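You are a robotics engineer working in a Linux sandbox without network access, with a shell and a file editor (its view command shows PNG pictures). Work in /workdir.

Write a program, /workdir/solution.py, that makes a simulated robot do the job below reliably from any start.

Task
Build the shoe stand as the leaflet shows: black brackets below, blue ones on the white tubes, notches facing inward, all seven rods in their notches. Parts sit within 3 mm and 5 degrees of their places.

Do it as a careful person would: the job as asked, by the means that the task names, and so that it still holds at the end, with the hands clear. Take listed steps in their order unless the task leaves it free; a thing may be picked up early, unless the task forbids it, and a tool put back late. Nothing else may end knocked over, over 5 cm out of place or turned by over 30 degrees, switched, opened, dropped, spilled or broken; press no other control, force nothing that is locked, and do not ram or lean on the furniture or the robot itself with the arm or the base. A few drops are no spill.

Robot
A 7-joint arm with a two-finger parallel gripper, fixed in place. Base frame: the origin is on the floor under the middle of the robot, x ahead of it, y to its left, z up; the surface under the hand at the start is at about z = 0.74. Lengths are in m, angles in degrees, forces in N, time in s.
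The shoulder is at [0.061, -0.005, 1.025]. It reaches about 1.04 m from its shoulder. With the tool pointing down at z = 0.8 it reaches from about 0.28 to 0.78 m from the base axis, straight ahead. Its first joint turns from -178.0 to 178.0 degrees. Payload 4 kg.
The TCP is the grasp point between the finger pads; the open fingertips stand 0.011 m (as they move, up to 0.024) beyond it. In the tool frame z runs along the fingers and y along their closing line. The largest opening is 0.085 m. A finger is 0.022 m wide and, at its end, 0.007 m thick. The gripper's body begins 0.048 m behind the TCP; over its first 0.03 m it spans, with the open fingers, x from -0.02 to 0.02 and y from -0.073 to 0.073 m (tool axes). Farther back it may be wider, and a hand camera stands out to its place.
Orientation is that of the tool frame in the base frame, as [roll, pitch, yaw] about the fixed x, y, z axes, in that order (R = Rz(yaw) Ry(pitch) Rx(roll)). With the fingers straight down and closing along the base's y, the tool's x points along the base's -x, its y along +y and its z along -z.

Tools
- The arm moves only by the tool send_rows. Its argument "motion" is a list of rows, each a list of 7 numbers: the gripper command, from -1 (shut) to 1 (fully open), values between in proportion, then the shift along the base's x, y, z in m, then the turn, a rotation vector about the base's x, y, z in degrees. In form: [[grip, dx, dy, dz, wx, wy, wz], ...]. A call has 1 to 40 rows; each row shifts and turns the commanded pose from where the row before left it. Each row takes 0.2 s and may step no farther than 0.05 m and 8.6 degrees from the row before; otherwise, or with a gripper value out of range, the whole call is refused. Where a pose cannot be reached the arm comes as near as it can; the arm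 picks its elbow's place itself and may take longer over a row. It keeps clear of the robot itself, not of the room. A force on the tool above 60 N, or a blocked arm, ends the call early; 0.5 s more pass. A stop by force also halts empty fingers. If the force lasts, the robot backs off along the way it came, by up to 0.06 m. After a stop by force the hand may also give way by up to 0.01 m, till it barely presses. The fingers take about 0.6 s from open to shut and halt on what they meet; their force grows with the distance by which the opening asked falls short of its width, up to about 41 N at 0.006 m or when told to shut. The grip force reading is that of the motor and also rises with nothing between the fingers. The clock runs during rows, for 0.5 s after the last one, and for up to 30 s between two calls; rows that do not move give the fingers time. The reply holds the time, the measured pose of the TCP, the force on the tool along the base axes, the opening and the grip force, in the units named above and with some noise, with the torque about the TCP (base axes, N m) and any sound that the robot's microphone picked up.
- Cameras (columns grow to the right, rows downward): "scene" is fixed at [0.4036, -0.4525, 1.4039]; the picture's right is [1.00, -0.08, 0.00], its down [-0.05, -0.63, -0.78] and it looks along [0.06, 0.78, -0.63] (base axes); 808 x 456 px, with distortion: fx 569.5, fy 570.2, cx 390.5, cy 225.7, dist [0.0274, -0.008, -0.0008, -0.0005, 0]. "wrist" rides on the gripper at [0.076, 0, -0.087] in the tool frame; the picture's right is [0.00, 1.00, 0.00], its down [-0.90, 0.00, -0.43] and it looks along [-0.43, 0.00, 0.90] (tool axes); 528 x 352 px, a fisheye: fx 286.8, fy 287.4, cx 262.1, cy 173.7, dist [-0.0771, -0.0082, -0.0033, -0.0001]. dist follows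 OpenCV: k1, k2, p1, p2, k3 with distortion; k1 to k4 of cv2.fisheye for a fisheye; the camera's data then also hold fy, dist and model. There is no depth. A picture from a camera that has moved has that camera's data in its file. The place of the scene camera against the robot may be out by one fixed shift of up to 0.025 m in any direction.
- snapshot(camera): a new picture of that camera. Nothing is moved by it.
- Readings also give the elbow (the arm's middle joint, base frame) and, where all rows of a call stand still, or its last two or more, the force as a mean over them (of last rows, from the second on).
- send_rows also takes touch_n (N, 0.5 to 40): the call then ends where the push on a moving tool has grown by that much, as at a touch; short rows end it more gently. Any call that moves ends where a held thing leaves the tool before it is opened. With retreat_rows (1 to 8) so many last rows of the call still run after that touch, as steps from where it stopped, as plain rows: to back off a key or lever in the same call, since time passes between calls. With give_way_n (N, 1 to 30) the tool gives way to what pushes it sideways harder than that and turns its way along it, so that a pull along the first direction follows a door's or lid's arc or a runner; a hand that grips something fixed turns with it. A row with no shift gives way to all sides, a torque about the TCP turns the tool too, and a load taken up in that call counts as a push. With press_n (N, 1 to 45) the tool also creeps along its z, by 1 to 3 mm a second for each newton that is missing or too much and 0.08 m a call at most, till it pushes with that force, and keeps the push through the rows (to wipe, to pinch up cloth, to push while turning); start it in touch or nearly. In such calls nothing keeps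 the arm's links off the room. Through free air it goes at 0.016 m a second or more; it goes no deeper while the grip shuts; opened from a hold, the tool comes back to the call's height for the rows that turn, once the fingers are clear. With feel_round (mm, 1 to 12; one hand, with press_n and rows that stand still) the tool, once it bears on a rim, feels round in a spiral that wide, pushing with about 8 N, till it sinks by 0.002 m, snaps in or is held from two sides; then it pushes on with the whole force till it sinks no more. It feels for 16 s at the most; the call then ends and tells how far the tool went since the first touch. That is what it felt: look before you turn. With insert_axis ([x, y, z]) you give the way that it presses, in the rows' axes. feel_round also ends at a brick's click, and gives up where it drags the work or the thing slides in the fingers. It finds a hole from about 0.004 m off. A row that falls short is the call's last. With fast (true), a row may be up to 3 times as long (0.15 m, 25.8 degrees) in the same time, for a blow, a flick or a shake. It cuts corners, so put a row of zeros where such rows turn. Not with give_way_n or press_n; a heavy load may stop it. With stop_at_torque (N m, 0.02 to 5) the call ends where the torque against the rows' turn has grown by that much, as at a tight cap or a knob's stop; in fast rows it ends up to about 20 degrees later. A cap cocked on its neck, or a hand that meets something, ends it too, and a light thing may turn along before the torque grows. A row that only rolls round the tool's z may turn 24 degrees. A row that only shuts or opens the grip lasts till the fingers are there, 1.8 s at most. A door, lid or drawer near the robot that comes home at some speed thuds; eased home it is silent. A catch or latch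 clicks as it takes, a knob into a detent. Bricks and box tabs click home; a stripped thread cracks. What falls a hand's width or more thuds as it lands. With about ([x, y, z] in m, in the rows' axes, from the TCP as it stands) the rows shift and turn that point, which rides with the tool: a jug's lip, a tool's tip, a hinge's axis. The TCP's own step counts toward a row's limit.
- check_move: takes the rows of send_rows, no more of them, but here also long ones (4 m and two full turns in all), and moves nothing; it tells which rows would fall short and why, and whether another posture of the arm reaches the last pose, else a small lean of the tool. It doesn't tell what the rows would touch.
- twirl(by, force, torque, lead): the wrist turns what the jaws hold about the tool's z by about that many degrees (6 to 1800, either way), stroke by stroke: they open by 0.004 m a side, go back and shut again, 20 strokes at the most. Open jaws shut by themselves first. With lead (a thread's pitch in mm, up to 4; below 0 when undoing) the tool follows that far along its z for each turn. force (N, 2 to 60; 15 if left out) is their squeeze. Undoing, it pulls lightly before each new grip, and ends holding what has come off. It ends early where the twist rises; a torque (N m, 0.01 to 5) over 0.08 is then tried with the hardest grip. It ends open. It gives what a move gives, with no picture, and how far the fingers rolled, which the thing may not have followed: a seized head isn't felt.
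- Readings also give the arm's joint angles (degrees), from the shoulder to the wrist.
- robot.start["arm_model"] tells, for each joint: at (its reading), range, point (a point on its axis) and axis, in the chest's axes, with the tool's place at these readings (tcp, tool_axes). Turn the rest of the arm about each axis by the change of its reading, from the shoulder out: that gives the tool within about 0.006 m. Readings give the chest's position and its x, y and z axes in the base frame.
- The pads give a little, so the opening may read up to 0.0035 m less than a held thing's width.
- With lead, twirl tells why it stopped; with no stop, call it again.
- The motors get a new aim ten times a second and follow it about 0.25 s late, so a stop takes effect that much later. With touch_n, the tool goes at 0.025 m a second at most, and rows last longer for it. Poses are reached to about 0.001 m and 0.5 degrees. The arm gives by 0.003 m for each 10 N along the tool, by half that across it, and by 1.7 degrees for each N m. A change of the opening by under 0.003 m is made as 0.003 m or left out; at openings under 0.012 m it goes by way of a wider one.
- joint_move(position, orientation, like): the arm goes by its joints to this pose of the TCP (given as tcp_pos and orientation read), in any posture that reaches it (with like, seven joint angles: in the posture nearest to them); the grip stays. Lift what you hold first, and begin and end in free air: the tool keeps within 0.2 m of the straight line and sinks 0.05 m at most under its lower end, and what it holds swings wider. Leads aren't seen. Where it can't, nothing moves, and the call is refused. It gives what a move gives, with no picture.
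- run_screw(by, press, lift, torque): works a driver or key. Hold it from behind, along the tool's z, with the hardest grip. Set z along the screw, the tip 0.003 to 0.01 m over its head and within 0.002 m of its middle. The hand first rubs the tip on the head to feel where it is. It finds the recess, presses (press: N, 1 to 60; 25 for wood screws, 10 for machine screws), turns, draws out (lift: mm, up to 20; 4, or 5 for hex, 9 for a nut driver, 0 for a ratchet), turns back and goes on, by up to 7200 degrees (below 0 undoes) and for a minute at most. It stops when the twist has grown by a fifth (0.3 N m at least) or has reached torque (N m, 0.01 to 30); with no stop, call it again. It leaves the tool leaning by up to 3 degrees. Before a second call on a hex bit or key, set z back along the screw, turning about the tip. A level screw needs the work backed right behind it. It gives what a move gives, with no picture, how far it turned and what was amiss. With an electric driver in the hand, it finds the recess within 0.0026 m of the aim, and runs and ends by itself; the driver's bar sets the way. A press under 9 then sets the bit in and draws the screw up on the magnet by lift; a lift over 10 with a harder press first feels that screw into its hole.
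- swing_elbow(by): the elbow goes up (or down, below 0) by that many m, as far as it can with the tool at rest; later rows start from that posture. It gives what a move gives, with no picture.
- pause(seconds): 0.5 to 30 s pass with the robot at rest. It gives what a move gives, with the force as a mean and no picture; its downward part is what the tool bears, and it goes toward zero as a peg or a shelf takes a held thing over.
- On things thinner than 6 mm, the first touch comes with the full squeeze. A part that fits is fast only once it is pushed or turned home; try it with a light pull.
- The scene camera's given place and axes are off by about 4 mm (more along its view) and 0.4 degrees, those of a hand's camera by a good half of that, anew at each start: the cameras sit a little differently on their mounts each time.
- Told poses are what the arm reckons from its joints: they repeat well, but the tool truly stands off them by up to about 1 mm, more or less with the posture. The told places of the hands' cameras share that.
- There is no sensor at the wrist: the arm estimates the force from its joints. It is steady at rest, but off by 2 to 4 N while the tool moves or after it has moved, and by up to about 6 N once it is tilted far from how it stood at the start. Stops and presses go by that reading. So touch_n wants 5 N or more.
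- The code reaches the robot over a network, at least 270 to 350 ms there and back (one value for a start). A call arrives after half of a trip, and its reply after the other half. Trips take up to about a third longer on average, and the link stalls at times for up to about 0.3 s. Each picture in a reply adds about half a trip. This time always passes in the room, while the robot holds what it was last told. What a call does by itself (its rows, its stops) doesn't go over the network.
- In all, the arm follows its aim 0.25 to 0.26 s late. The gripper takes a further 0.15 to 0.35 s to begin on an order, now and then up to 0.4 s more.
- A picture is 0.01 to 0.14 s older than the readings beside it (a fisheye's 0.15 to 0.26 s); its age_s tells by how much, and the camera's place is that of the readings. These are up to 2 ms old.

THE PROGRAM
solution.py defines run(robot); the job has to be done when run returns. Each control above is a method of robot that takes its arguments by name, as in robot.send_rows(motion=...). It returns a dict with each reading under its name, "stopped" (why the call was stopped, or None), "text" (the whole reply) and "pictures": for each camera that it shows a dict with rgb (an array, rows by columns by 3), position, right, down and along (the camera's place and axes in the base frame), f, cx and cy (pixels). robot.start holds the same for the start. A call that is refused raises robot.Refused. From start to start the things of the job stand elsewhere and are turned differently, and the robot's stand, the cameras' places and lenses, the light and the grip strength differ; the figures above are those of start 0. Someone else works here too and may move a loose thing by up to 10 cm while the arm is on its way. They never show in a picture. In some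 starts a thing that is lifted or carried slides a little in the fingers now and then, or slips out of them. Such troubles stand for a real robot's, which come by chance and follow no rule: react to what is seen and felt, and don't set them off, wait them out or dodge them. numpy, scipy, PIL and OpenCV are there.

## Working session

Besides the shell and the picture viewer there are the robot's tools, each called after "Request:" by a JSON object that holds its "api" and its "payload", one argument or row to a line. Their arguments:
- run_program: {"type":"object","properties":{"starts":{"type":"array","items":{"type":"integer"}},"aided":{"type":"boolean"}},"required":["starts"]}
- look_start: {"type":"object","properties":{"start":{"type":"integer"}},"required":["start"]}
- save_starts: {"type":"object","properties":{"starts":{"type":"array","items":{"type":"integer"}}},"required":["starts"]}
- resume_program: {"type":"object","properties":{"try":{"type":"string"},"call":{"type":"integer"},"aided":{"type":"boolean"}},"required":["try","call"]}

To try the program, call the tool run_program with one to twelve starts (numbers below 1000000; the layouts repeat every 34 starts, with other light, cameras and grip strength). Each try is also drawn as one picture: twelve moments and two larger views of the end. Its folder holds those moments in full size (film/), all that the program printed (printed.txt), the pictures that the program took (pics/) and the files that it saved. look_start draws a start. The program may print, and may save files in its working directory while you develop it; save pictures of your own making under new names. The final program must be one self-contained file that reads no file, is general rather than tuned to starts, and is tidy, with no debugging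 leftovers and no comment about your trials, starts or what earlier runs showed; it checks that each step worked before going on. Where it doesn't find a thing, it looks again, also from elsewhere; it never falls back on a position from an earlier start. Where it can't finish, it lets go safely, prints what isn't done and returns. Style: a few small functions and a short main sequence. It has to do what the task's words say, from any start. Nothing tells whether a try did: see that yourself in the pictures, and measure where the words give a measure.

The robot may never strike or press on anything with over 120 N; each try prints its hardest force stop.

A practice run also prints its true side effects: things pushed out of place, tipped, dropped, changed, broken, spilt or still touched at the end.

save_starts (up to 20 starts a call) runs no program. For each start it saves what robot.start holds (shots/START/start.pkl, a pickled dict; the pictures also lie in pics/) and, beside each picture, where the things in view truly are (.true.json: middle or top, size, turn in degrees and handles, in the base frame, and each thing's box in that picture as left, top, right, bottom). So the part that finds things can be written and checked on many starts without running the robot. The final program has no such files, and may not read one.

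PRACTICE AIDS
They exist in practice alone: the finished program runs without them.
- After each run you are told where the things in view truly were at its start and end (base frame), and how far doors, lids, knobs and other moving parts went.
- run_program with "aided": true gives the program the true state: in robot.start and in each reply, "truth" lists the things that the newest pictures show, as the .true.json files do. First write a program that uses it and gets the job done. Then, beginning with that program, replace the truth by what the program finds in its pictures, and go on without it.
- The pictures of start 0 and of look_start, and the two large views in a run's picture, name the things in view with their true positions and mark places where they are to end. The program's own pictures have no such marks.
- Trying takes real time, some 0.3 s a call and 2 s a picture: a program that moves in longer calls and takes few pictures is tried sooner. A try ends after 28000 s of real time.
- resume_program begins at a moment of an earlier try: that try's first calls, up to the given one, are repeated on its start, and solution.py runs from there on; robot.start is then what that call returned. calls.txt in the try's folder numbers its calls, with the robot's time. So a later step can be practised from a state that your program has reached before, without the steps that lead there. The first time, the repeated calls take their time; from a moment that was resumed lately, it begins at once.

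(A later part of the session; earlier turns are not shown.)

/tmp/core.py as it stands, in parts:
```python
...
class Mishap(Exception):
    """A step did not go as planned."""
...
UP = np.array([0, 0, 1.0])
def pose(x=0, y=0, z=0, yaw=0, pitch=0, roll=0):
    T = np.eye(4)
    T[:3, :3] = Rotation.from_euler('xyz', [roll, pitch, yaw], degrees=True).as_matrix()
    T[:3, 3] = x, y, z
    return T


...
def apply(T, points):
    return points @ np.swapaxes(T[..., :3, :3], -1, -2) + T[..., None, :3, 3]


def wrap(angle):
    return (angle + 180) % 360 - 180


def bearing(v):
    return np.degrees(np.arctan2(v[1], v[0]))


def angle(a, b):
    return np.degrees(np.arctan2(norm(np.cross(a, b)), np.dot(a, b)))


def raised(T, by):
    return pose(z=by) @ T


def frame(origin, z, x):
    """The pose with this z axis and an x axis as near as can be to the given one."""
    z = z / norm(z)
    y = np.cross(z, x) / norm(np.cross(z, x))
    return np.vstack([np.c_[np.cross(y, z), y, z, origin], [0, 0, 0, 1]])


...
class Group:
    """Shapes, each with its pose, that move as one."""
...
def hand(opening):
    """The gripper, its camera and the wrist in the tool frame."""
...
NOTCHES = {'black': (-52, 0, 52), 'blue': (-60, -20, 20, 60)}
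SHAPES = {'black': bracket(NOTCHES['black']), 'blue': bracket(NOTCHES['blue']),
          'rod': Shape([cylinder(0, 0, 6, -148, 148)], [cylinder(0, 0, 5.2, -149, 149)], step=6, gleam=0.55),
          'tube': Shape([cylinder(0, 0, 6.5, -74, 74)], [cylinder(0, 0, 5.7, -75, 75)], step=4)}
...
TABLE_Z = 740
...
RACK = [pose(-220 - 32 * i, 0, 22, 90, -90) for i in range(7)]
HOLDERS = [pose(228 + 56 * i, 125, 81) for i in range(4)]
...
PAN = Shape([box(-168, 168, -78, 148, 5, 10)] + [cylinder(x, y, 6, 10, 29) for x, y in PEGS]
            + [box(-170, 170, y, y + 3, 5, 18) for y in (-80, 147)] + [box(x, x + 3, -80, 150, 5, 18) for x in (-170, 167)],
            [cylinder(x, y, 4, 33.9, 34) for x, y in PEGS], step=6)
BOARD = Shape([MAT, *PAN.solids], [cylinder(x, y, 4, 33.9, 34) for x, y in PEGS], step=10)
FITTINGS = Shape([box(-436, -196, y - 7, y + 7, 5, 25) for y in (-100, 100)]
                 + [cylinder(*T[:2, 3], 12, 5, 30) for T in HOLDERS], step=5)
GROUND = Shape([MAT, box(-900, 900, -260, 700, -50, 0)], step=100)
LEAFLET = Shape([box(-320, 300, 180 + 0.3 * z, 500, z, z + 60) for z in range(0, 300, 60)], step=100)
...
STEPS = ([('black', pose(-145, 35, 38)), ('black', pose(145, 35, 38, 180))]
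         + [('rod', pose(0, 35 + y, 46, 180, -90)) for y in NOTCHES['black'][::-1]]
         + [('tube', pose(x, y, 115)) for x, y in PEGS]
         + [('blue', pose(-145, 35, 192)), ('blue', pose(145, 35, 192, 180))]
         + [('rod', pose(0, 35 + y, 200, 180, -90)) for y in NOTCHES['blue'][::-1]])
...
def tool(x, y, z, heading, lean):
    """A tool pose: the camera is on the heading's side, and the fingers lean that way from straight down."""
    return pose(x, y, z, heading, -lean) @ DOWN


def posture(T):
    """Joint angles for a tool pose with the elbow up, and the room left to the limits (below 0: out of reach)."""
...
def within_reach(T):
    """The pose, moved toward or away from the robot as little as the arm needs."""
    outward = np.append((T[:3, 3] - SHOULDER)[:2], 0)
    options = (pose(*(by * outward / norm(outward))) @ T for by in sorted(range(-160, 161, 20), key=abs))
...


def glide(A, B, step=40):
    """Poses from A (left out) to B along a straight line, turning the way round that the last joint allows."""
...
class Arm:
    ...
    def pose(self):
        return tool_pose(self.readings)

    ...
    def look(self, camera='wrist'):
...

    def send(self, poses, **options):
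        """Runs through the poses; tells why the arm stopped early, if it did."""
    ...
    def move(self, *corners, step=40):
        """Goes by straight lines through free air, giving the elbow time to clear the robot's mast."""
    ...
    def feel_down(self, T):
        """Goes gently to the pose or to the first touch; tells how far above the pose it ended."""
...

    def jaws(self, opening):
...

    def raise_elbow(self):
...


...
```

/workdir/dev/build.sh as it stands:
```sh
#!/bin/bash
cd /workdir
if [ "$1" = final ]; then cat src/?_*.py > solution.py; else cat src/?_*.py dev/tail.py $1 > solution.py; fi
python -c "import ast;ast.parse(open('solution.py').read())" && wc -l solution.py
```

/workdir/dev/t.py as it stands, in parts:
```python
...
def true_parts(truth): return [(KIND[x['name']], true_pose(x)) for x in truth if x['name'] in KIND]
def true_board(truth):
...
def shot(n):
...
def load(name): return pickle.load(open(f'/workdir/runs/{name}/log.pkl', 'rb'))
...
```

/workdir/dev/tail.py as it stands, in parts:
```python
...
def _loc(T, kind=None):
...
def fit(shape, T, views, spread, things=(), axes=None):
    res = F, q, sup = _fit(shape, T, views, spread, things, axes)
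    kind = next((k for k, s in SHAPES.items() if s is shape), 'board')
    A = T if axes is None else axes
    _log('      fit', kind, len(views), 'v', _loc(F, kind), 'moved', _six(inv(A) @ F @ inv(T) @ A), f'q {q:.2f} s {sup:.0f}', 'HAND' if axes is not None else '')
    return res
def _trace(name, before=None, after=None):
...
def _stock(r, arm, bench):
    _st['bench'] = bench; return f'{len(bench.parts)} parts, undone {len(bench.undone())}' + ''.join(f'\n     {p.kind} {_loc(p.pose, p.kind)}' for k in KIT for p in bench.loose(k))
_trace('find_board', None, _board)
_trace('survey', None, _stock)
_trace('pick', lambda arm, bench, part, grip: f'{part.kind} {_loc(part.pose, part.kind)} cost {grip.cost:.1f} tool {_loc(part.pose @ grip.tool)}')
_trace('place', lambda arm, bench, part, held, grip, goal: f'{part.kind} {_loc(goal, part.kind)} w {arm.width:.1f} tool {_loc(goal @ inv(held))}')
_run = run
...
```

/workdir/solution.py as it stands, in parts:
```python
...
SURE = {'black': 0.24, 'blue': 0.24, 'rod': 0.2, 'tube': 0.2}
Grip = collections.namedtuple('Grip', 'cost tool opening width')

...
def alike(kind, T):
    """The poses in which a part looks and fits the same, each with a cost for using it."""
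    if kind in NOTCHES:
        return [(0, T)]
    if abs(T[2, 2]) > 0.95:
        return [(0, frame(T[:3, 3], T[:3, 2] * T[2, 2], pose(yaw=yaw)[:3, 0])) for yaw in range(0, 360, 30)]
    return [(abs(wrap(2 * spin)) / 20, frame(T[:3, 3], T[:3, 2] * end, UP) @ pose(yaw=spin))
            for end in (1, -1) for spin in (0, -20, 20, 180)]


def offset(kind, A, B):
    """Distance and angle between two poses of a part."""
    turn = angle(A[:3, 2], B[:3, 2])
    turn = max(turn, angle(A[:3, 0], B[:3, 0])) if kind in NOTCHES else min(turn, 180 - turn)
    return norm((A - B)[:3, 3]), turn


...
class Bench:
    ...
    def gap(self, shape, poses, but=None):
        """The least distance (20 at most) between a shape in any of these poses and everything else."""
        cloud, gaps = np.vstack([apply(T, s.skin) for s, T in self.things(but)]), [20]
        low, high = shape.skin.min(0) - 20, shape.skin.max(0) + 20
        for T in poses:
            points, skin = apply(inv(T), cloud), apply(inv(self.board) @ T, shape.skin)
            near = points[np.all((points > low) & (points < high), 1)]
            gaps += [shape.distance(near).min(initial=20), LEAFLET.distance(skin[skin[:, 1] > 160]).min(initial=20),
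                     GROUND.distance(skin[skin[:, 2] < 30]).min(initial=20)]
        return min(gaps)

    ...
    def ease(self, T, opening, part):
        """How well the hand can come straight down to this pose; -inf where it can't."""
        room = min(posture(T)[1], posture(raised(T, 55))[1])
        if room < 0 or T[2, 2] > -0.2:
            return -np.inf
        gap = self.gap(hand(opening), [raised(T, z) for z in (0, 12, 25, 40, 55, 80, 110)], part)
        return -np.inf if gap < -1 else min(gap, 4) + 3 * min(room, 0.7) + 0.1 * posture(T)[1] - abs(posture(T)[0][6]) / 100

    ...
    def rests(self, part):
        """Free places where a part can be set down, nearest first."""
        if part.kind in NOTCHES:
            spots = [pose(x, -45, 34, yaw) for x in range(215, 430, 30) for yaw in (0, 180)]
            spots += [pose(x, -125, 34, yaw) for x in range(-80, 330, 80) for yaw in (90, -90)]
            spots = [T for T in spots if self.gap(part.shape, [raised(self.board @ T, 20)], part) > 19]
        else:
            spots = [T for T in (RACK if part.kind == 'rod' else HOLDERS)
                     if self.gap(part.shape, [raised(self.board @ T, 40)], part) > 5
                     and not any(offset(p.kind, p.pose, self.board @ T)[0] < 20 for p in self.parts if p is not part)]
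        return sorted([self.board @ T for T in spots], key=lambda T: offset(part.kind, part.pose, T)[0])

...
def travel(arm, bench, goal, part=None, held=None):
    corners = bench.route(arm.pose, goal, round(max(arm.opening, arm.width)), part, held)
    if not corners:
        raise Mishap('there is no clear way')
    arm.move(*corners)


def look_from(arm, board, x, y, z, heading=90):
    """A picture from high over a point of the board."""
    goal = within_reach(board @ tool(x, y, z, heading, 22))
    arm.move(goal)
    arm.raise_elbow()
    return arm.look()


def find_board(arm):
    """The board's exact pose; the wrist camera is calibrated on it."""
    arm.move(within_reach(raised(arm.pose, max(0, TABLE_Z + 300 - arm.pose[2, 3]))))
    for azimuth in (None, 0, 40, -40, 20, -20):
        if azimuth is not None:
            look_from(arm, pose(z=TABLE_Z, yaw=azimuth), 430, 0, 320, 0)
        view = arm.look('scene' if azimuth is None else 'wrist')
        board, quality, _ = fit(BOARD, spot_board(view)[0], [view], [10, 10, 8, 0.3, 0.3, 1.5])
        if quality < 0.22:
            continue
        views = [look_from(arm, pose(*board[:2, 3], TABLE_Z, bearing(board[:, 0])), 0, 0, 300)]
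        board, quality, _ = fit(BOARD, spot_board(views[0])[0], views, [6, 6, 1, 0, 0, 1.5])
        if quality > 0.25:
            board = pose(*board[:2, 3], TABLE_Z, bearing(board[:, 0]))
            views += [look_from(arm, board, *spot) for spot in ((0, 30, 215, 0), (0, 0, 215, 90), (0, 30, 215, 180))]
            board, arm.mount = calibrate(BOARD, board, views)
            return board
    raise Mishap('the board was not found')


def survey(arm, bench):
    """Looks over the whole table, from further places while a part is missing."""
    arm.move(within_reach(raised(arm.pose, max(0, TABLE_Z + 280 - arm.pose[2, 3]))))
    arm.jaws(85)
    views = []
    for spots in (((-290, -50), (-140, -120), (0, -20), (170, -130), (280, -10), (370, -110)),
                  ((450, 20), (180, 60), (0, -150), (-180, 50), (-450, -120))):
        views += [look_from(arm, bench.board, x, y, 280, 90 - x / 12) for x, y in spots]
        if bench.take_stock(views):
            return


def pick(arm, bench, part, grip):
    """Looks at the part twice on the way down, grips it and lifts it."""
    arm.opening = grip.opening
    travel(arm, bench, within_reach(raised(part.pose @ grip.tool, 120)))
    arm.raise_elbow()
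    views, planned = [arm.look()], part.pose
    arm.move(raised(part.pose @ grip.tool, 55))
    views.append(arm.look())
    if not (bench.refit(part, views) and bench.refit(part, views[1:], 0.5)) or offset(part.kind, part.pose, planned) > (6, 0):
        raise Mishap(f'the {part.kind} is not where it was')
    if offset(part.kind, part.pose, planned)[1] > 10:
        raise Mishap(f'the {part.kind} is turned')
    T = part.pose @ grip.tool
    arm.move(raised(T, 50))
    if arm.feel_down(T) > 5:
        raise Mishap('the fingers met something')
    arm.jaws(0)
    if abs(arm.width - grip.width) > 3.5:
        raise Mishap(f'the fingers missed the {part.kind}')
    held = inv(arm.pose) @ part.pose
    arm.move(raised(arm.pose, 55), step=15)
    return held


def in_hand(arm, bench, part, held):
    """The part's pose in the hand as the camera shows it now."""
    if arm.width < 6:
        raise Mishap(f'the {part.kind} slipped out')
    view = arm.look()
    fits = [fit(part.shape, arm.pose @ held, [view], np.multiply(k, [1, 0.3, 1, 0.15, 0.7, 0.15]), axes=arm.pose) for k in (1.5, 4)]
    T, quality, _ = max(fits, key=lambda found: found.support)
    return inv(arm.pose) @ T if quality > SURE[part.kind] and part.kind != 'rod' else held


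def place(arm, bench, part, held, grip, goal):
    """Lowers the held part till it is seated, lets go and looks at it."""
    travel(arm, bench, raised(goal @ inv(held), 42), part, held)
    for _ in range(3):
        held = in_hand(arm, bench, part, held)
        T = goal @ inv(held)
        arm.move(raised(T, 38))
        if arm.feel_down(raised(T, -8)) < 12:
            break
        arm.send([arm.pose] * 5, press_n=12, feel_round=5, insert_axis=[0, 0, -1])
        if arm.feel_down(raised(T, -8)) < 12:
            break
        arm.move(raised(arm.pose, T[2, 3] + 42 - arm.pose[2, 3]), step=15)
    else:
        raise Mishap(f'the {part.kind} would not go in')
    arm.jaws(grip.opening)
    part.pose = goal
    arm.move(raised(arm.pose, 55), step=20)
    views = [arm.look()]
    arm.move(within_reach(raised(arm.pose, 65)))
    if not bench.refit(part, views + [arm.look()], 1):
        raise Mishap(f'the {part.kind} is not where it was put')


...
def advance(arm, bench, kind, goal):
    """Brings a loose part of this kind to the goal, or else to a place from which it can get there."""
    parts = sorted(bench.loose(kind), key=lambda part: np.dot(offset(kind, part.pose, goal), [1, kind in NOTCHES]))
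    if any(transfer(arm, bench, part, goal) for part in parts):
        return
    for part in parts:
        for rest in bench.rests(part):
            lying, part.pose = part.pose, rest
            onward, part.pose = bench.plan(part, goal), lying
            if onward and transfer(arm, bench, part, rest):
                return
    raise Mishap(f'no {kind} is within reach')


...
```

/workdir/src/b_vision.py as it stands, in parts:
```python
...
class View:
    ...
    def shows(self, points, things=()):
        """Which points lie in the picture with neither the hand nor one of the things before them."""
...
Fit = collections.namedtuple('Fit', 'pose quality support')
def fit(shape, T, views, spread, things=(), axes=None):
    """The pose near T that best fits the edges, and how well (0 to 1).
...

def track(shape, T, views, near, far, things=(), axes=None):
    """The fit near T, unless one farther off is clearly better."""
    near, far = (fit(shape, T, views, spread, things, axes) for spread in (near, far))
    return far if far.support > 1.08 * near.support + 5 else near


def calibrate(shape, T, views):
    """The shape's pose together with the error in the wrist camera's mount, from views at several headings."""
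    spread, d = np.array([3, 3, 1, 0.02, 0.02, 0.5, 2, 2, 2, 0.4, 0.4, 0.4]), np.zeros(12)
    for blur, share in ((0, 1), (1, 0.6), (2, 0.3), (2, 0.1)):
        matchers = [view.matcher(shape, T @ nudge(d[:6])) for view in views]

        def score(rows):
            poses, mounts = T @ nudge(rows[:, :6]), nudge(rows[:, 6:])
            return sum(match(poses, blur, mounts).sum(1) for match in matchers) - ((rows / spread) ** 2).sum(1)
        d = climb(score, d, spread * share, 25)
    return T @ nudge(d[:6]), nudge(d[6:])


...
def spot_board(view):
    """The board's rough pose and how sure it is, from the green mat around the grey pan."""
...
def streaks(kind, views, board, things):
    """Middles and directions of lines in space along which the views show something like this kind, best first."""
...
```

View /workdir/v/a.png

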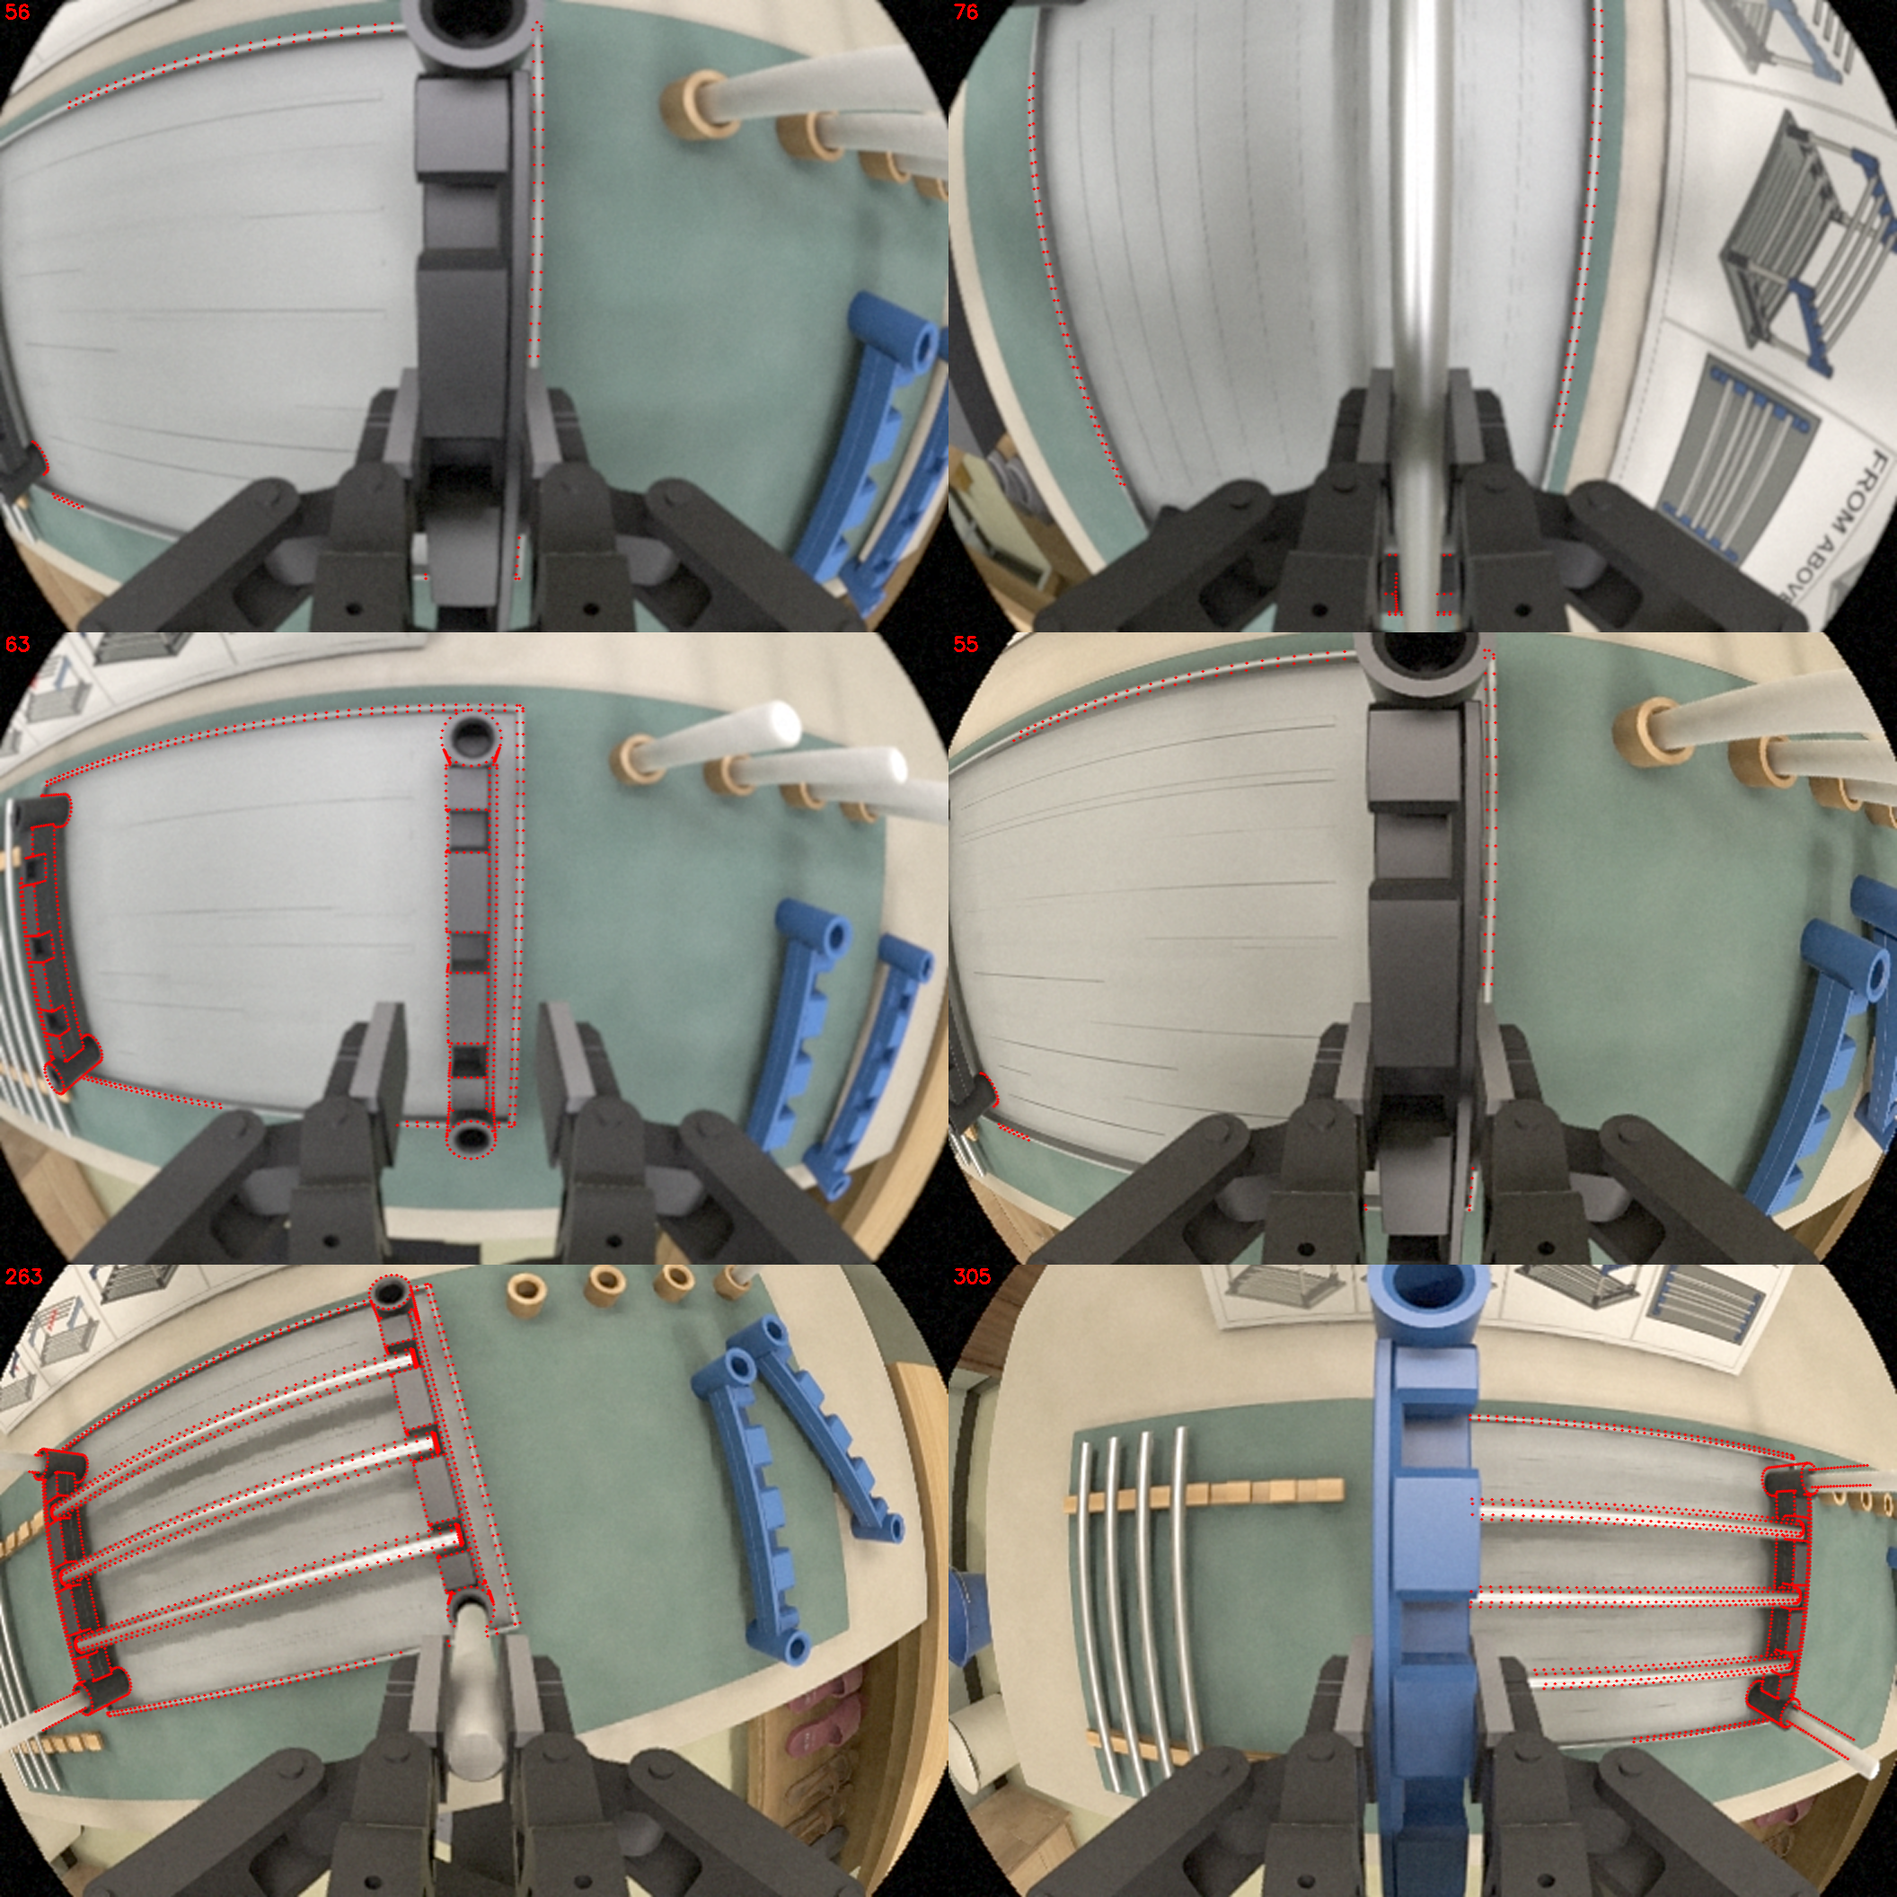

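```bash
cd /workdir && python - <<'EOF'
p='src/b_vision.py'; s=open(p).read()
old=s[s.index("def track("):s.index("def calibrate(")]
new='''def track(shape, T, views, spreads, things=(), axes=None):
    """The fit with the first spread, unless one with a later spread is clearly better."""
    fits = (fit(shape, T, views, spread, things, axes) for spread in spreads)
    return functools.reduce(lambda best, other: other if other.support > best.support + abs(best.support) / 12 + 5 else best, fits)


'''
s=s.replace(old,new)
open(p,'w').write(s)
EOF
cat > src/d_job.py <<'EOF'


# ---------------------------------------------------------------- the parts and how to hold them

KIT = {'black': 2, 'blue': 2, 'rod': 7, 'tube': 4}
SURE = {'black': 0.24, 'blue': 0.24, 'rod': 0.26, 'tube': 0.22}
HOVER = 55
Grip = collections.namedtuple('Grip', 'cost tool opening width')


def bracket_grips():
    """By the beam, or by the end of a sleeve when the bracket lies on its side."""
    for side, lean, y in itertools.product((90, -90), (20, 10, 0, -10, -20, 35), (0, -30, 30)):
        yield Grip(abs(lean - 20) / 15 + abs(y) / 8, tool(0, y, 12, side, lean), 33, 21)
    for turn, y, flip in itertools.product((0, 180), (-90, 90), (0, 180)):
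        yield Grip(12, pose(yaw=turn) @ tool(0, y, 17.5, 0, 60) @ pose(-11, 0, -24, flip), 34, 23)


def rod_grips():
    for lean, depth, z, opening in itertools.product((20, 0), (13, 17, 21), (0, -30, 30, -70, 70), (24, 18)):
        yield Grip((20 - lean) / 10 + (depth - 13) / 2 + abs(z) / 12 + (24 - opening) / 3,
                   pose(z=z, pitch=90) @ tool(0, 0, 0, 0, lean) @ pose(z=-depth), opening, 12)


def tube_grips():
    """The steep leans serve to stand a lying tube up."""
    for z, opening in itertools.product((60, 30), (30, 20)):
        cost = (60 - z) / 8 + (30 - opening) / 10
        for lean, depth in ((20, 0), (35, 0), (0, -10), (50, 15), (-50, 15), (60, 23), (-60, 23), (75, 21), (-75, 21)):
            yield Grip(cost + abs(lean - 20) / 10, tool(0, 0, z, 0, lean) @ pose(z=-depth), opening, 13)


GRIPS = {kind: sorted(grips(), key=lambda grip: grip.cost) for kind, grips in
         {'black': bracket_grips, 'blue': bracket_grips, 'rod': rod_grips, 'tube': tube_grips}.items()}


def alike(kind, T):
    """The poses in which a part looks and fits the same, each with a cost for using it."""
    if kind in NOTCHES:
        return [(0, T)]
    if abs(T[2, 2]) > 0.95:
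        return [(0, frame(T[:3, 3], T[:3, 2] * T[2, 2], pose(yaw=yaw)[:3, 0])) for yaw in range(0, 360, 30)]
    return [(abs(wrap(2 * spin)) / 20, frame(T[:3, 3], T[:3, 2] * end, UP) @ pose(yaw=spin))
            for end in (1, -1) for spin in (0, -20, 20, 180)]


def offset(kind, A, B):
    """Distance and angle between two poses of a part."""
    turn = angle(A[:3, 2], B[:3, 2])
    turn = max(turn, angle(A[:3, 0], B[:3, 0])) if kind in NOTCHES else min(turn, 180 - turn)
    return norm((A - B)[:3, 3]), turn


class Part:
    def __init__(self, kind, T):
        self.kind, self.shape, self.pose = kind, SHAPES[kind], T

    def sits_at(self, T):
        distance, turn = offset(self.kind, self.pose, T)
        return distance < (5 if self.kind == 'tube' else 3) and turn < 3


# ---------------------------------------------------------------- what is where

class Bench:
    """The board, the pan and the parts as they were last seen."""

    def __init__(self, board):
        self.board, self.pan, self.parts = board, board, []

    def things(self, *but):
        return [(FITTINGS, self.board), (PAN, self.pan)] + [(part.shape, part.pose) for part in self.parts if part not in but]

    def at(self, kind, T):
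        return next((part for part in self.parts if part.kind == kind and part.sits_at(T)), None)

    def steps(self):
        return [(kind, self.pan @ T) for kind, T in STEPS]

    def undone(self):
        return [step for step in self.steps() if not self.at(*step)]

    def built(self):
        return [part for step in self.steps() if (part := self.at(*step))]

    def loose(self, kind):
        built = self.built()
        return [part for part in self.parts if part.kind == kind and part not in built]

    def slots(self, kind):
        return [self.board @ T for T in {'rod': RACK, 'tube': HOLDERS}.get(kind, [])]

    def seats(self, kind):
        """The poses that hold a part of this kind exactly: in the stand, the rack or the holders."""
        return self.slots(kind) + [T for k, T in self.steps() if k == kind]

    def settle(self, part):
        """Takes a part that was seen in a seat to be exactly in it."""
        for seat in filter(part.sits_at, self.seats(part.kind)):
            if part.kind not in NOTCHES:
                seat = frame(seat[:3, 3], seat[:3, 2] * (seat[:3, 2] @ part.pose[:3, 2]), part.pose[:3, 0])
            part.pose = seat

    def follow_pan(self, views, *but):
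        """Updates the pan's pose, and with it that of the parts built onto it."""
        built = [part for part in self.built() if part not in but]
        stand = Group([(PAN, np.eye(4))] + [(part.shape, inv(self.pan) @ part.pose) for part in built])
        others = [thing for thing in self.things(*built) if thing[0] is not PAN]
        spreads = [0.2, 0.2, 0.7, 0, 0, 0.05], [3, 3, 0.7, 0, 0, 1], [50, 50, 0.7, 0, 0, 8]
        T, quality, _ = track(stand, self.pan, views, spreads, others)
        if quality < 0.2:
            raise Mishap('the base pan is not to be seen')
        T[2, 3] = self.pan[2, 3]
        if norm((T - self.pan)[:3, 3]) > 0.7 or angle(T[:3, 0], self.pan[:3, 0]) > 0.25:
            for part in built:
                part.pose = T @ inv(self.pan) @ part.pose
            self.pan = T

    def recheck(self, part, views):
        """Updates a part's pose from the views, or forgets the part if it is not there; tells whether it is."""
        if part.kind in NOTCHES:
            starts, spreads = [part.pose, part.pose @ pose(yaw=180)], [[1, 1, 1, 0.6, 0.6, 0.6], [5, 5, 4, 2, 2, 2]]
        else:
            starts, spreads = [part.pose], [[0.7, 0.7, 0.5, 0.3, 0.3, 0], [3, 3, 4, 1.5, 1.5, 0], [1, 1, 40, 0.4, 0.4, 0]]
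        fits = [track(part.shape, T, views, spreads, self.things(part)) for T in starts]
        part.pose, quality, _ = max(fits, key=lambda found: found.support)
        self.settle(part)
        if quality < SURE[part.kind]:
            self.parts.remove(part)
        return part in self.parts

    def sightings(self, kind, views):
        """Fits for a part of this kind that is not known yet: in the empty seats, then anywhere."""
        shape, things = SHAPES[kind], self.things()
        for T in self.seats(kind):
            if not self.at(kind, T):
                yield fit(shape, T, views, [0.7, 0.7, 0.5, 0.2, 0.2, 0], things)
        for middle, along in streaks(kind, views, self.board, things):
            near = sorted(views, key=lambda view: norm(view.pose[:3, 3] - middle) / 200
                          - view.shows(middle + np.outer([-60, 0, 60], along)).sum())[:4]
            T = frame(middle, along, UP + 1e-3)
            if kind in NOTCHES:
                starts = [T @ pose(yaw=spin) @ pose(roll=end) for spin in (0, 90, 180, 270) for end in (90, -90)]
                yield max((fit(shape, S, near, [5, 6, 5, 2, 3, 2], things) for S in starts), key=lambda found: found.support)
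            else:
                yield fit(shape, fit(shape, T, near, [3, 2, 8, 1, 1.5, 0], things).pose, views, [2, 1, 20, 0.5, 1, 0], things)

    def find(self, kind, views):
        """Adds one more part of this kind if the views show one; tells whether they did."""
        best = Fit(None, SURE[kind], 0)
        for found in self.sightings(kind, views):
            best = max(best, found, key=lambda found: found.quality)
            if best.quality > 1.4 * SURE[kind]:
                break
        if best.pose is not None:
            self.parts.append(Part(kind, best.pose))
            self.settle(self.parts[-1])
        return best.pose is not None

    def take_stock(self, views):
        """Checks the known parts and searches for the others; tells whether the kit is complete."""
        self.follow_pan(views)
        built = self.built()
        for part in list(self.parts):
            if part not in built:
                self.recheck(part, views)
            elif fit(part.shape, part.pose, views, [0.7, 0.7, 0.7, 0.2, 0.2, 0.2], self.things(part)).quality < 0.7 * SURE[part.kind]:
                self.parts.remove(part)
        for kind in ('rod', 'tube', 'black', 'blue'):
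            while sum(part.kind == kind for part in self.parts) < KIT[kind] and self.find(kind, views):
                pass
        return len(self.parts) == len(STEPS)


# ---------------------------------------------------------------- ways and grips that keep clear

def gap(bench, shape, poses, *but):
    """The least distance (20 at most) between a shape in any of these poses and everything else."""
    cloud, gaps = np.vstack([apply(T, other.skin) for other, T in bench.things(*but)]), [20]
    low, high = shape.skin.min(0) - 20, shape.skin.max(0) + 20
    for T in poses:
        points, skin = apply(inv(T), cloud), apply(inv(bench.board) @ T, shape.skin)
        gaps.append(shape.distance(points[np.all((points > low) & (points < high), 1)]).min(initial=20))
        gaps.append(LEAFLET.distance(skin[skin[:, 1] > 160]).min(initial=20))
        skin = skin[skin[:, 2] < 30]
        gaps.append(GROUND.distance(skin).min(initial=20))
        gaps.append(PAN.distance(apply(inv(bench.pan) @ bench.board, skin)).min(initial=20))
    return min(gaps)


def route(bench, A, B, opening, load=None):
    """Corners of the lowest clear way from tool pose A to B; load is a carried shape with its pose in the hand."""
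    def clearance(poses):
        carried = gap(bench, load[0], [T @ load[1] for T in poses]) if load else 20
        return min(carried, gap(bench, hand(opening), poses))
    need = min(15, clearance([A, B]) - 2)
    for z in max(A[2, 3], B[2, 3]) + np.arange(0, 301, 25):
        corners = [within_reach(raised(T, z - T[2, 3])) for T in (A, B)] + [B]
        poses = [T for a, b in zip([A, *corners], corners) for T in glide(a, b, 25)]
        if min(posture(T)[1] for T in poses) > min(-0.15, posture(A)[1]) - 0.01 and clearance(poses) > need:
            return corners
    raise Mishap('there is no clear way')


def ease(bench, T, opening, part):
    """How well the hand can come straight down to this pose; -inf where it can't."""
    joints, room = posture(T)
    least_room = min(room, posture(raised(T, HOVER))[1])
    if least_room < 0 or T[2, 2] > -0.2:
        return -np.inf
    clearance = gap(bench, hand(opening), [raised(T, z) for z in (0, 12, 25, 40, 55, 80, 110)], part)
    return -np.inf if clearance < -1 else min(clearance, 2.5) + 3 * min(least_room, 0.7) + 0.1 * room - abs(joints[6]) / 100


def plan(bench, part, goal):
    """The best grip that serves both where the part is and at the goal, with the part's poses there; or None."""
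    for T in (part.pose, goal):
        lifted = gap(bench, part.shape, [raised(T, z) for z in range(8, 100, 8)], part)
        if lifted < min(0, gap(bench, part.shape, [T], part)) - 2:
            return None
    best, choice = -np.inf, None
    for grip in GRIPS[part.kind]:
        if 5 - grip.cost < best:
            break
        value, ends = -grip.cost, []
        for T in (part.pose, goal):
            if value > -np.inf:
                options = [(ease(bench, S @ grip.tool, grip.opening, part) - cost, S) for cost, S in alike(part.kind, T)]
                worth, S = max(options, key=lambda option: option[0])
                value, ends = value + worth / 2, ends + [S]
        if value > best:
            best, choice = value, (grip, *ends)
    return choice


def rests(bench, part):
    """Free places where a part can be set down, nearest first."""
    if part.kind in NOTCHES:
        spots = [pose(x, -45, 34, yaw) for x in range(215, 430, 30) for yaw in (0, 180)]
        spots += [pose(x, -125, 34, yaw) for x in range(-80, 330, 80) for yaw in (90, -90)]
        spots = [bench.board @ T for T in spots if gap(bench, part.shape, [raised(bench.board @ T, 20)], part) > 19]
    else:
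        spots = [T for T in bench.slots(part.kind) if not bench.at(part.kind, T) and gap(bench, part.shape, [raised(T, 12)], part) > 2]
    return sorted(spots, key=lambda T: offset(part.kind, part.pose, T)[0])


# ---------------------------------------------------------------- the work

def look_from(arm, board, x, y, z, heading=90):
    """A picture from high over a point of the board."""
    arm.move(within_reach(board @ tool(x, y, z, heading, 22)))
    arm.raise_elbow()
    return arm.look()


def find_board(arm):
    """The board's exact pose; the wrist camera is calibrated on it."""
    arm.move(within_reach(raised(arm.pose, max(0, TABLE_Z + 300 - arm.pose[2, 3]))))
    for azimuth in (None, 0, 40, -40, 20, -20):
        view = arm.look('scene') if azimuth is None else look_from(arm, pose(z=TABLE_Z, yaw=azimuth), 430, 0, 320, 0)
        board, quality, _ = fit(BOARD, spot_board(view)[0], [view], [10, 10, 8, 0.3, 0.3, 1.5])
        if quality < 0.22:
            continue
        views = [look_from(arm, pose(*board[:2, 3], TABLE_Z, bearing(board[:, 0])), 0, 0, 300)]
        board, quality, _ = fit(BOARD, spot_board(views[0])[0], views, [6, 6, 1, 0, 0, 1.5])
        if quality > 0.25:
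            board = pose(*board[:2, 3], TABLE_Z, bearing(board[:, 0]))
            spots = (0, 30, 215, 0), (260, -10, 250, 70), (0, 0, 215, 90), (0, 30, 215, 180), (-270, -50, 250, 110)
            board, arm.mount = calibrate(BOARD, board, views + [look_from(arm, board, *spot) for spot in spots])
            return board
    raise Mishap('the board was not found')


def survey(arm, bench):
    """Looks over the whole table, from further places while a part is missing."""
    arm.move(within_reach(raised(arm.pose, max(0, TABLE_Z + 285 - arm.pose[2, 3]))))
    arm.jaws(85)
    views = []
    for spots in (((-290, -50), (-140, -120), (0, -20), (170, -130), (280, -10), (370, -110)),
                  ((450, 20), (180, 60), (0, -150), (-180, 50), (-450, -120))):
        views += [look_from(arm, bench.board, x, y, 285, 90 - x / 12) for x, y in spots]
        if bench.take_stock(views):
            return


def pick(arm, bench, part, grip):
    """Looks at the part twice on the way down, grips it and lifts it; returns its pose in the hand."""
    arm.opening, planned = grip.opening, part.pose
    arm.move(*route(bench, arm.pose, within_reach(raised(planned @ grip.tool, 120)), round(max(arm.opening, arm.width))))
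    arm.raise_elbow()
    views = [arm.look()]
    arm.move(raised(planned @ grip.tool, HOVER))
    if not bench.recheck(part, views + [arm.look()]) or np.greater(offset(part.kind, part.pose, planned), (6, 5)).any():
        raise Mishap(f'the {part.kind} is not where it was')
    T = part.pose @ grip.tool
    arm.move(raised(T, HOVER - 10))
    bench.parts.remove(part)
    if arm.feel_down(T) > 5:
        raise Mishap(f'the fingers met something beside the {part.kind}')
    arm.jaws(0)
    if abs(arm.width - grip.width) > 3.5:
        raise Mishap(f'the fingers missed the {part.kind}')
    centred = pose(y=-(inv(arm.pose) @ part.pose @ grip.tool)[1, 3])
    held = centred @ inv(arm.pose) @ part.pose
    arm.move(raised(arm.pose, HOVER), step=15)
    return held


def in_hand(arm, part, held):
    """The part's pose in the hand, in case it has slid; a rod's doesn't show."""
    if arm.width < 6:
        raise Mishap(f'the {part.kind} slipped out')
    if part.kind == 'rod':
        return held
    axes = frame(arm.pose[:3, 3], UP, np.cross(UP, arm.pose[:3, 1]))
    spreads = [0.5, 0.2, 0.5, 0.1, 0.2, 0.1], [1.5, 0.2, 6, 0.1, 3, 0.1]
    T, quality, _ = track(part.shape, arm.pose @ held, [arm.look()], spreads, axes=axes)
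    return inv(arm.pose) @ T if quality > SURE[part.kind] else held


def place(arm, bench, part, held, goal):
    """Carries the held part to the goal and lowers it, a little to either side if it meets a rim."""
    arm.move(*route(bench, arm.pose, raised(goal @ inv(held), HOVER), round(arm.width), (part.shape, held)))
    for aside in (0, 3, -3, 6, -6):
        held = in_hand(arm, part, held)
        T = goal @ inv(held)
        along = np.cross(UP, T[:3, 1])
        T = pose(*(aside * along / norm(along))) @ T
        arm.move(raised(T, 40))
        short = arm.feel_down(raised(T, -8)) - 8
        if arm.width < 6:
            raise Mishap(f'the {part.kind} slipped out')
        if short < (10 if part.kind == 'rod' else 16):
            part.pose = goal
            return
        arm.move(raised(T, 45), step=15)
    raise Mishap(f'the {part.kind} would not go in')


def release(arm, bench, part, grip):
    """Opens the fingers, draws back and sees how the part sits."""
    arm.jaws(grip.opening)
    bench.parts.append(part)
    arm.move(raised(arm.pose, HOVER), step=20)
    views = [arm.look()]
    arm.move(within_reach(raised(arm.pose, 120 - HOVER)))
    views.append(arm.look())
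    if abs(inv(bench.pan) @ part.pose)[0, 3] < 170:
        bench.follow_pan(views, part)
    if not bench.recheck(part, views):
        raise Mishap(f'the {part.kind} is not where it was put')


def transfer(arm, bench, part, goal):
    """Moves a part to the goal, or back to where it was; tells whether there was a grip for that."""
    choice = plan(bench, part, goal)
    if not choice:
        return False
    grip, part.pose, goal = choice
    held = pick(arm, bench, part, grip)
    try:
        place(arm, bench, part, held, goal)
    except Mishap:
        if arm.width > 6:
            place(arm, bench, part, held, part.pose)
            release(arm, bench, part, grip)
        raise
    release(arm, bench, part, grip)
    return True


def advance(arm, bench, kind, goal):
    """Brings a loose part of this kind to the goal, or else to a place from which it can get there."""
    def preference(part):
        stored = any(map(part.sits_at, bench.slots(kind)))
        return stored, np.dot(offset(kind, part.pose, goal), [1, kind in NOTCHES])
    for part in sorted(bench.loose(kind), key=preference):
        if transfer(arm, bench, part, goal):
            return
        for rest in rests(bench, part):
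            lying, part.pose = part.pose, rest
            onward, part.pose = plan(bench, part, goal), lying
            if onward and transfer(arm, bench, part, rest):
                return
    raise Mishap(f'no {kind} is within reach')


def let_go(arm):
    """Sets down whatever the fingers still hold, and draws the hand back."""
    if arm.opening == 0 and arm.width > 6:
        arm.feel_down(raised(arm.pose, TABLE_Z + 25 - arm.pose[2, 3]))
    if arm.opening == 0:
        arm.jaws(arm.width + 12)
    arm.send(glide(arm.pose, raised(arm.pose, HOVER), 20))


def build(arm, bench):
    """Takes the leaflet's steps in order; looks over the table anew after each mishap and at the end."""
    setbacks, fewest = 0, len(STEPS)
    while setbacks < 6:
        try:
            survey(arm, bench)
            if not bench.undone():
                return
            for _ in range(2 * len(STEPS)):
                if bench.undone():
                    advance(arm, bench, *bench.undone()[0])
        except Mishap as mishap:
            print(f'Looking again: {mishap}')
            let_go(arm)
        setbacks = 0 if len(bench.undone()) < fewest else setbacks + 1
        fewest = min(fewest, len(bench.undone()))


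def run(robot):
    arm, bench = Arm(robot), Bench(np.eye(4))
    try:
        bench = Bench(find_board(arm))
        build(arm, bench)
    except (Mishap, robot.Refused) as reason:
        print(f'Stopped: {reason}')
        let_go(arm)
    undone = [kind for kind, _ in bench.undone()]
    print(f'Not done: {", ".join(undone)}' if undone else 'The shoe stand is built.')
EOF
python - <<'EOF'
p='/workdir/dev/tail.py'; s=open(p).read()
s=s.replace("""kind = next((k for k, s in SHAPES.items() if s is shape), 'board')""","""kind = next((k for k, s in SHAPES.items() if s is shape), 'board' if shape is BOARD else 'pan')""")
s=s.replace("""_trace('place', lambda arm, bench, part, held, grip, goal:""","""_trace('release', None, lambda r, arm, bench, part, grip: f'{part.kind} {_loc(part.pose, part.kind)} pan {_loc(bench.pan)} undone {len(bench.undone())}')
_trace('place', lambda arm, bench, part, held, goal:""")
s=s.replace("f'{len(bench.parts)} parts, undone {len(bench.undone())}' + ''.join(f'\\n     {p.kind} {_loc(p.pose, p.kind)}' for k in KIT for p in bench.loose(k))","f'{len(bench.parts)} parts, undone {len(bench.undone())} pan {_loc(bench.pan)}' + ''.join(f'\\n     {p.kind} {_loc(p.pose, p.kind)}' for k in KIT for p in bench.loose(k) if not any(map(p.sits_at, bench.slots(k))))")
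open(p,'w').write(s)
EOF
grep -n "_stock" dev/tail.py | head -3; cat dev/t7.py; dev/build.sh
```

```text
46:def _stock(r, arm, bench):
49:_trace('survey', None, _stock)
from t import *
# planning only, on true layouts
for n in map(int, sys.argv[1:]):
    s, tr = shot(n); B = true_board(tr); bench = Bench(B)
    bench.parts = [Part(k, T) for k, T in true_parts(tr) if k in NOTCHES] + [Part('rod', B @ T) for T in RACK] + [Part('tube', B @ T) for T in HOLDERS]
    cur = B @ tool(400, -110, 280, 90, 22); t = time.time(); out = []
    while bench.undone():
        kind, goal = bench.undone()[0]
        parts = sorted(bench.loose(kind), key=lambda part: np.dot(offset(kind, part.pose, goal), [1, kind in NOTCHES]))
        for part in parts:
            plan = bench.plan(part, goal)
            if plan: break
        else: out.append('NOPLAN'); parts[0].pose = goal; continue
        grip, part.pose, goal = plan
        A, Z = part.pose @ grip.tool, goal @ grip.tool
        r1 = bench.route(cur, within_reach(raised(A, 120)), grip.opening)
        r2 = bench.route(raised(A, 55), raised(Z, 42), grip.width, part, inv(grip.tool))
        h = lambda T: round(bearing((inv(B) @ T)[:, 0]))
        out.append(f"{kind[:3]} c{grip.cost:.1f} h{h(A)}>{h(Z)} z{round(r1[0][2,3]-740) if r1 else 'NONE'},{round(r2[0][2,3]-740) if r2 else 'NONE'}")
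        part.pose = goal; cur = within_reach(raised(Z, 120))
    print(n, round(time.time() - t), ' | '.join(out))
998 solution.py
```

```bash
cd /workdir && python - <<'EOF'
p='src/d_job.py'; s=open(p).read()
s=s.replace('''    centred = pose(y=-(inv(arm.pose) @ part.pose @ grip.tool)[1, 3])
    held = centred @ inv(arm.pose) @ part.pose
''','''    miss = inv(arm.pose) @ T
    held = pose(miss[0, 3], 0, miss[2, 3], pitch=np.degrees(miss[0, 2])) @ inv(grip.tool)  # the pads square up the rest
''')
open(p,'w').write(s)
EOF
cd dev && cat > t7.py <<'EOF'
from t import *
# planning only, on true layouts
for n in map(int, sys.argv[1:]):
    s, tr = shot(n); B = true_board(tr); bench = Bench(B)
    bench.parts = [Part(k, T) for k, T in true_parts(tr) if k in NOTCHES] + [Part('rod', B @ T) for T in RACK] + [Part('tube', B @ T) for T in HOLDERS]
    cur = B @ tool(400, -110, 280, 90, 22); t = time.time(); out = []
    while bench.undone():
        kind, goal = bench.undone()[0]
        parts = sorted(bench.loose(kind), key=lambda part: np.dot(offset(kind, part.pose, goal), [1, kind in NOTCHES]))
        for part in parts:
            ch = plan(bench, part, goal)
            if ch: break
        else: out.append('NOPLAN'); parts[0].pose = goal; continue
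        grip, part.pose, goal = ch
        A, Z = part.pose @ grip.tool, goal @ grip.tool
        try:
            r1 = route(bench, cur, within_reach(raised(A, 120)), grip.opening)
            bench.parts.remove(part)
            r2 = route(bench, raised(A, 55), raised(Z, 55), grip.width, (part.shape, inv(grip.tool)))
        except Mishap: out.append('NOROUTE')
        bench.parts.append(part)
        h = lambda T: round(bearing((inv(B) @ T)[:, 0]))
        out.append(f"{kind[:3]} c{grip.cost:.1f} h{h(A)}>{h(Z)} z{round(r2[0][2,3]-740)}")
        part.pose = goal; cur = within_reach(raised(Z, 120))
    print(n, round(time.time() - t), ' | '.join(out))
EOF
python t7.py 1 6 & python t7.py 3 9 > /tmp/o; wait; cat /tmp/o; cd ..; dev/build.sh
```

```text
1 2 bla c0.7 h90>90 z105 | bla c0.7 h90>90 z105 | rod c0.0 h90>180 z113 | rod c0.0 h90>180 z113 | rod c0.0 h90>180 z113 | tub c0.0 h60>120 z230 | tub c0.0 h60>120 z230 | tub c0.0 h60>60 z230 | tub c0.0 h60>90 z230 | blu c0.0 h90>90 z259 | blu c0.0 h82>90 z259 | rod c0.0 h90>180 z267 | rod c0.0 h90>180 z267 | rod c0.0 h90>180 z267 | rod c0.0 h90>180 z267
6 1 bla c0.0 h-9>90 z105 | bla c0.7 h90>90 z105 | rod c0.0 h90>180 z113 | rod c0.0 h90>180 z113 | rod c0.0 h90>180 z113 | tub c0.0 h75>105 z230 | tub c0.0 h75>135 z230 | tub c0.0 h75>75 z230 | tub c0.0 h75>75 z230 | blu c0.0 h90>90 z259 | blu c0.0 h-59>90 z259 | rod c0.0 h90>180 z267 | rod c0.0 h90>180 z267 | rod c0.0 h90>180 z267 | rod c0.0 h90>180 z267
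3 2 bla c0.0 h90>90 z105 | bla c0.0 h90>90 z105 | rod c0.0 h90>0 z113 | rod c0.0 h90>0 z113 | rod c0.0 h90>0 z113 | tub c0.0 h75>105 z230 | tub c0.0 h75>105 z230 | tub c0.0 h45>75 z230 | tub c0.0 h45>75 z230 | blu c0.0 h90>90 z259 | blu c2.0 h-88>90 z259 | rod c0.0 h90>0 z267 | rod c0.0 h90>0 z267 | rod c0.0 h90>0 z292 | rod c0.0 h90>0 z267
9 2 bla c0.0 h90>90 z105 | bla c0.0 h90>90 z105 | rod c0.0 h90>180 z113 | rod c0.0 h90>180 z113 | rod c0.0 h90>180 z113 | tub c0.0 h75>105 z230 | tub c0.0 h75>105 z230 | tub c0.0 h75>75 z230 | tub c0.0 h45>75 z230 | blu c0.0 h90>90 z259 | blu c0.0 h-45>90 z259 | rod c0.0 h90>180 z267 | rod c0.0 h90>180 z267 | rod c0.0 h90>180 z267 | rod c0.0 h90>180 z267
998 solution.py
```

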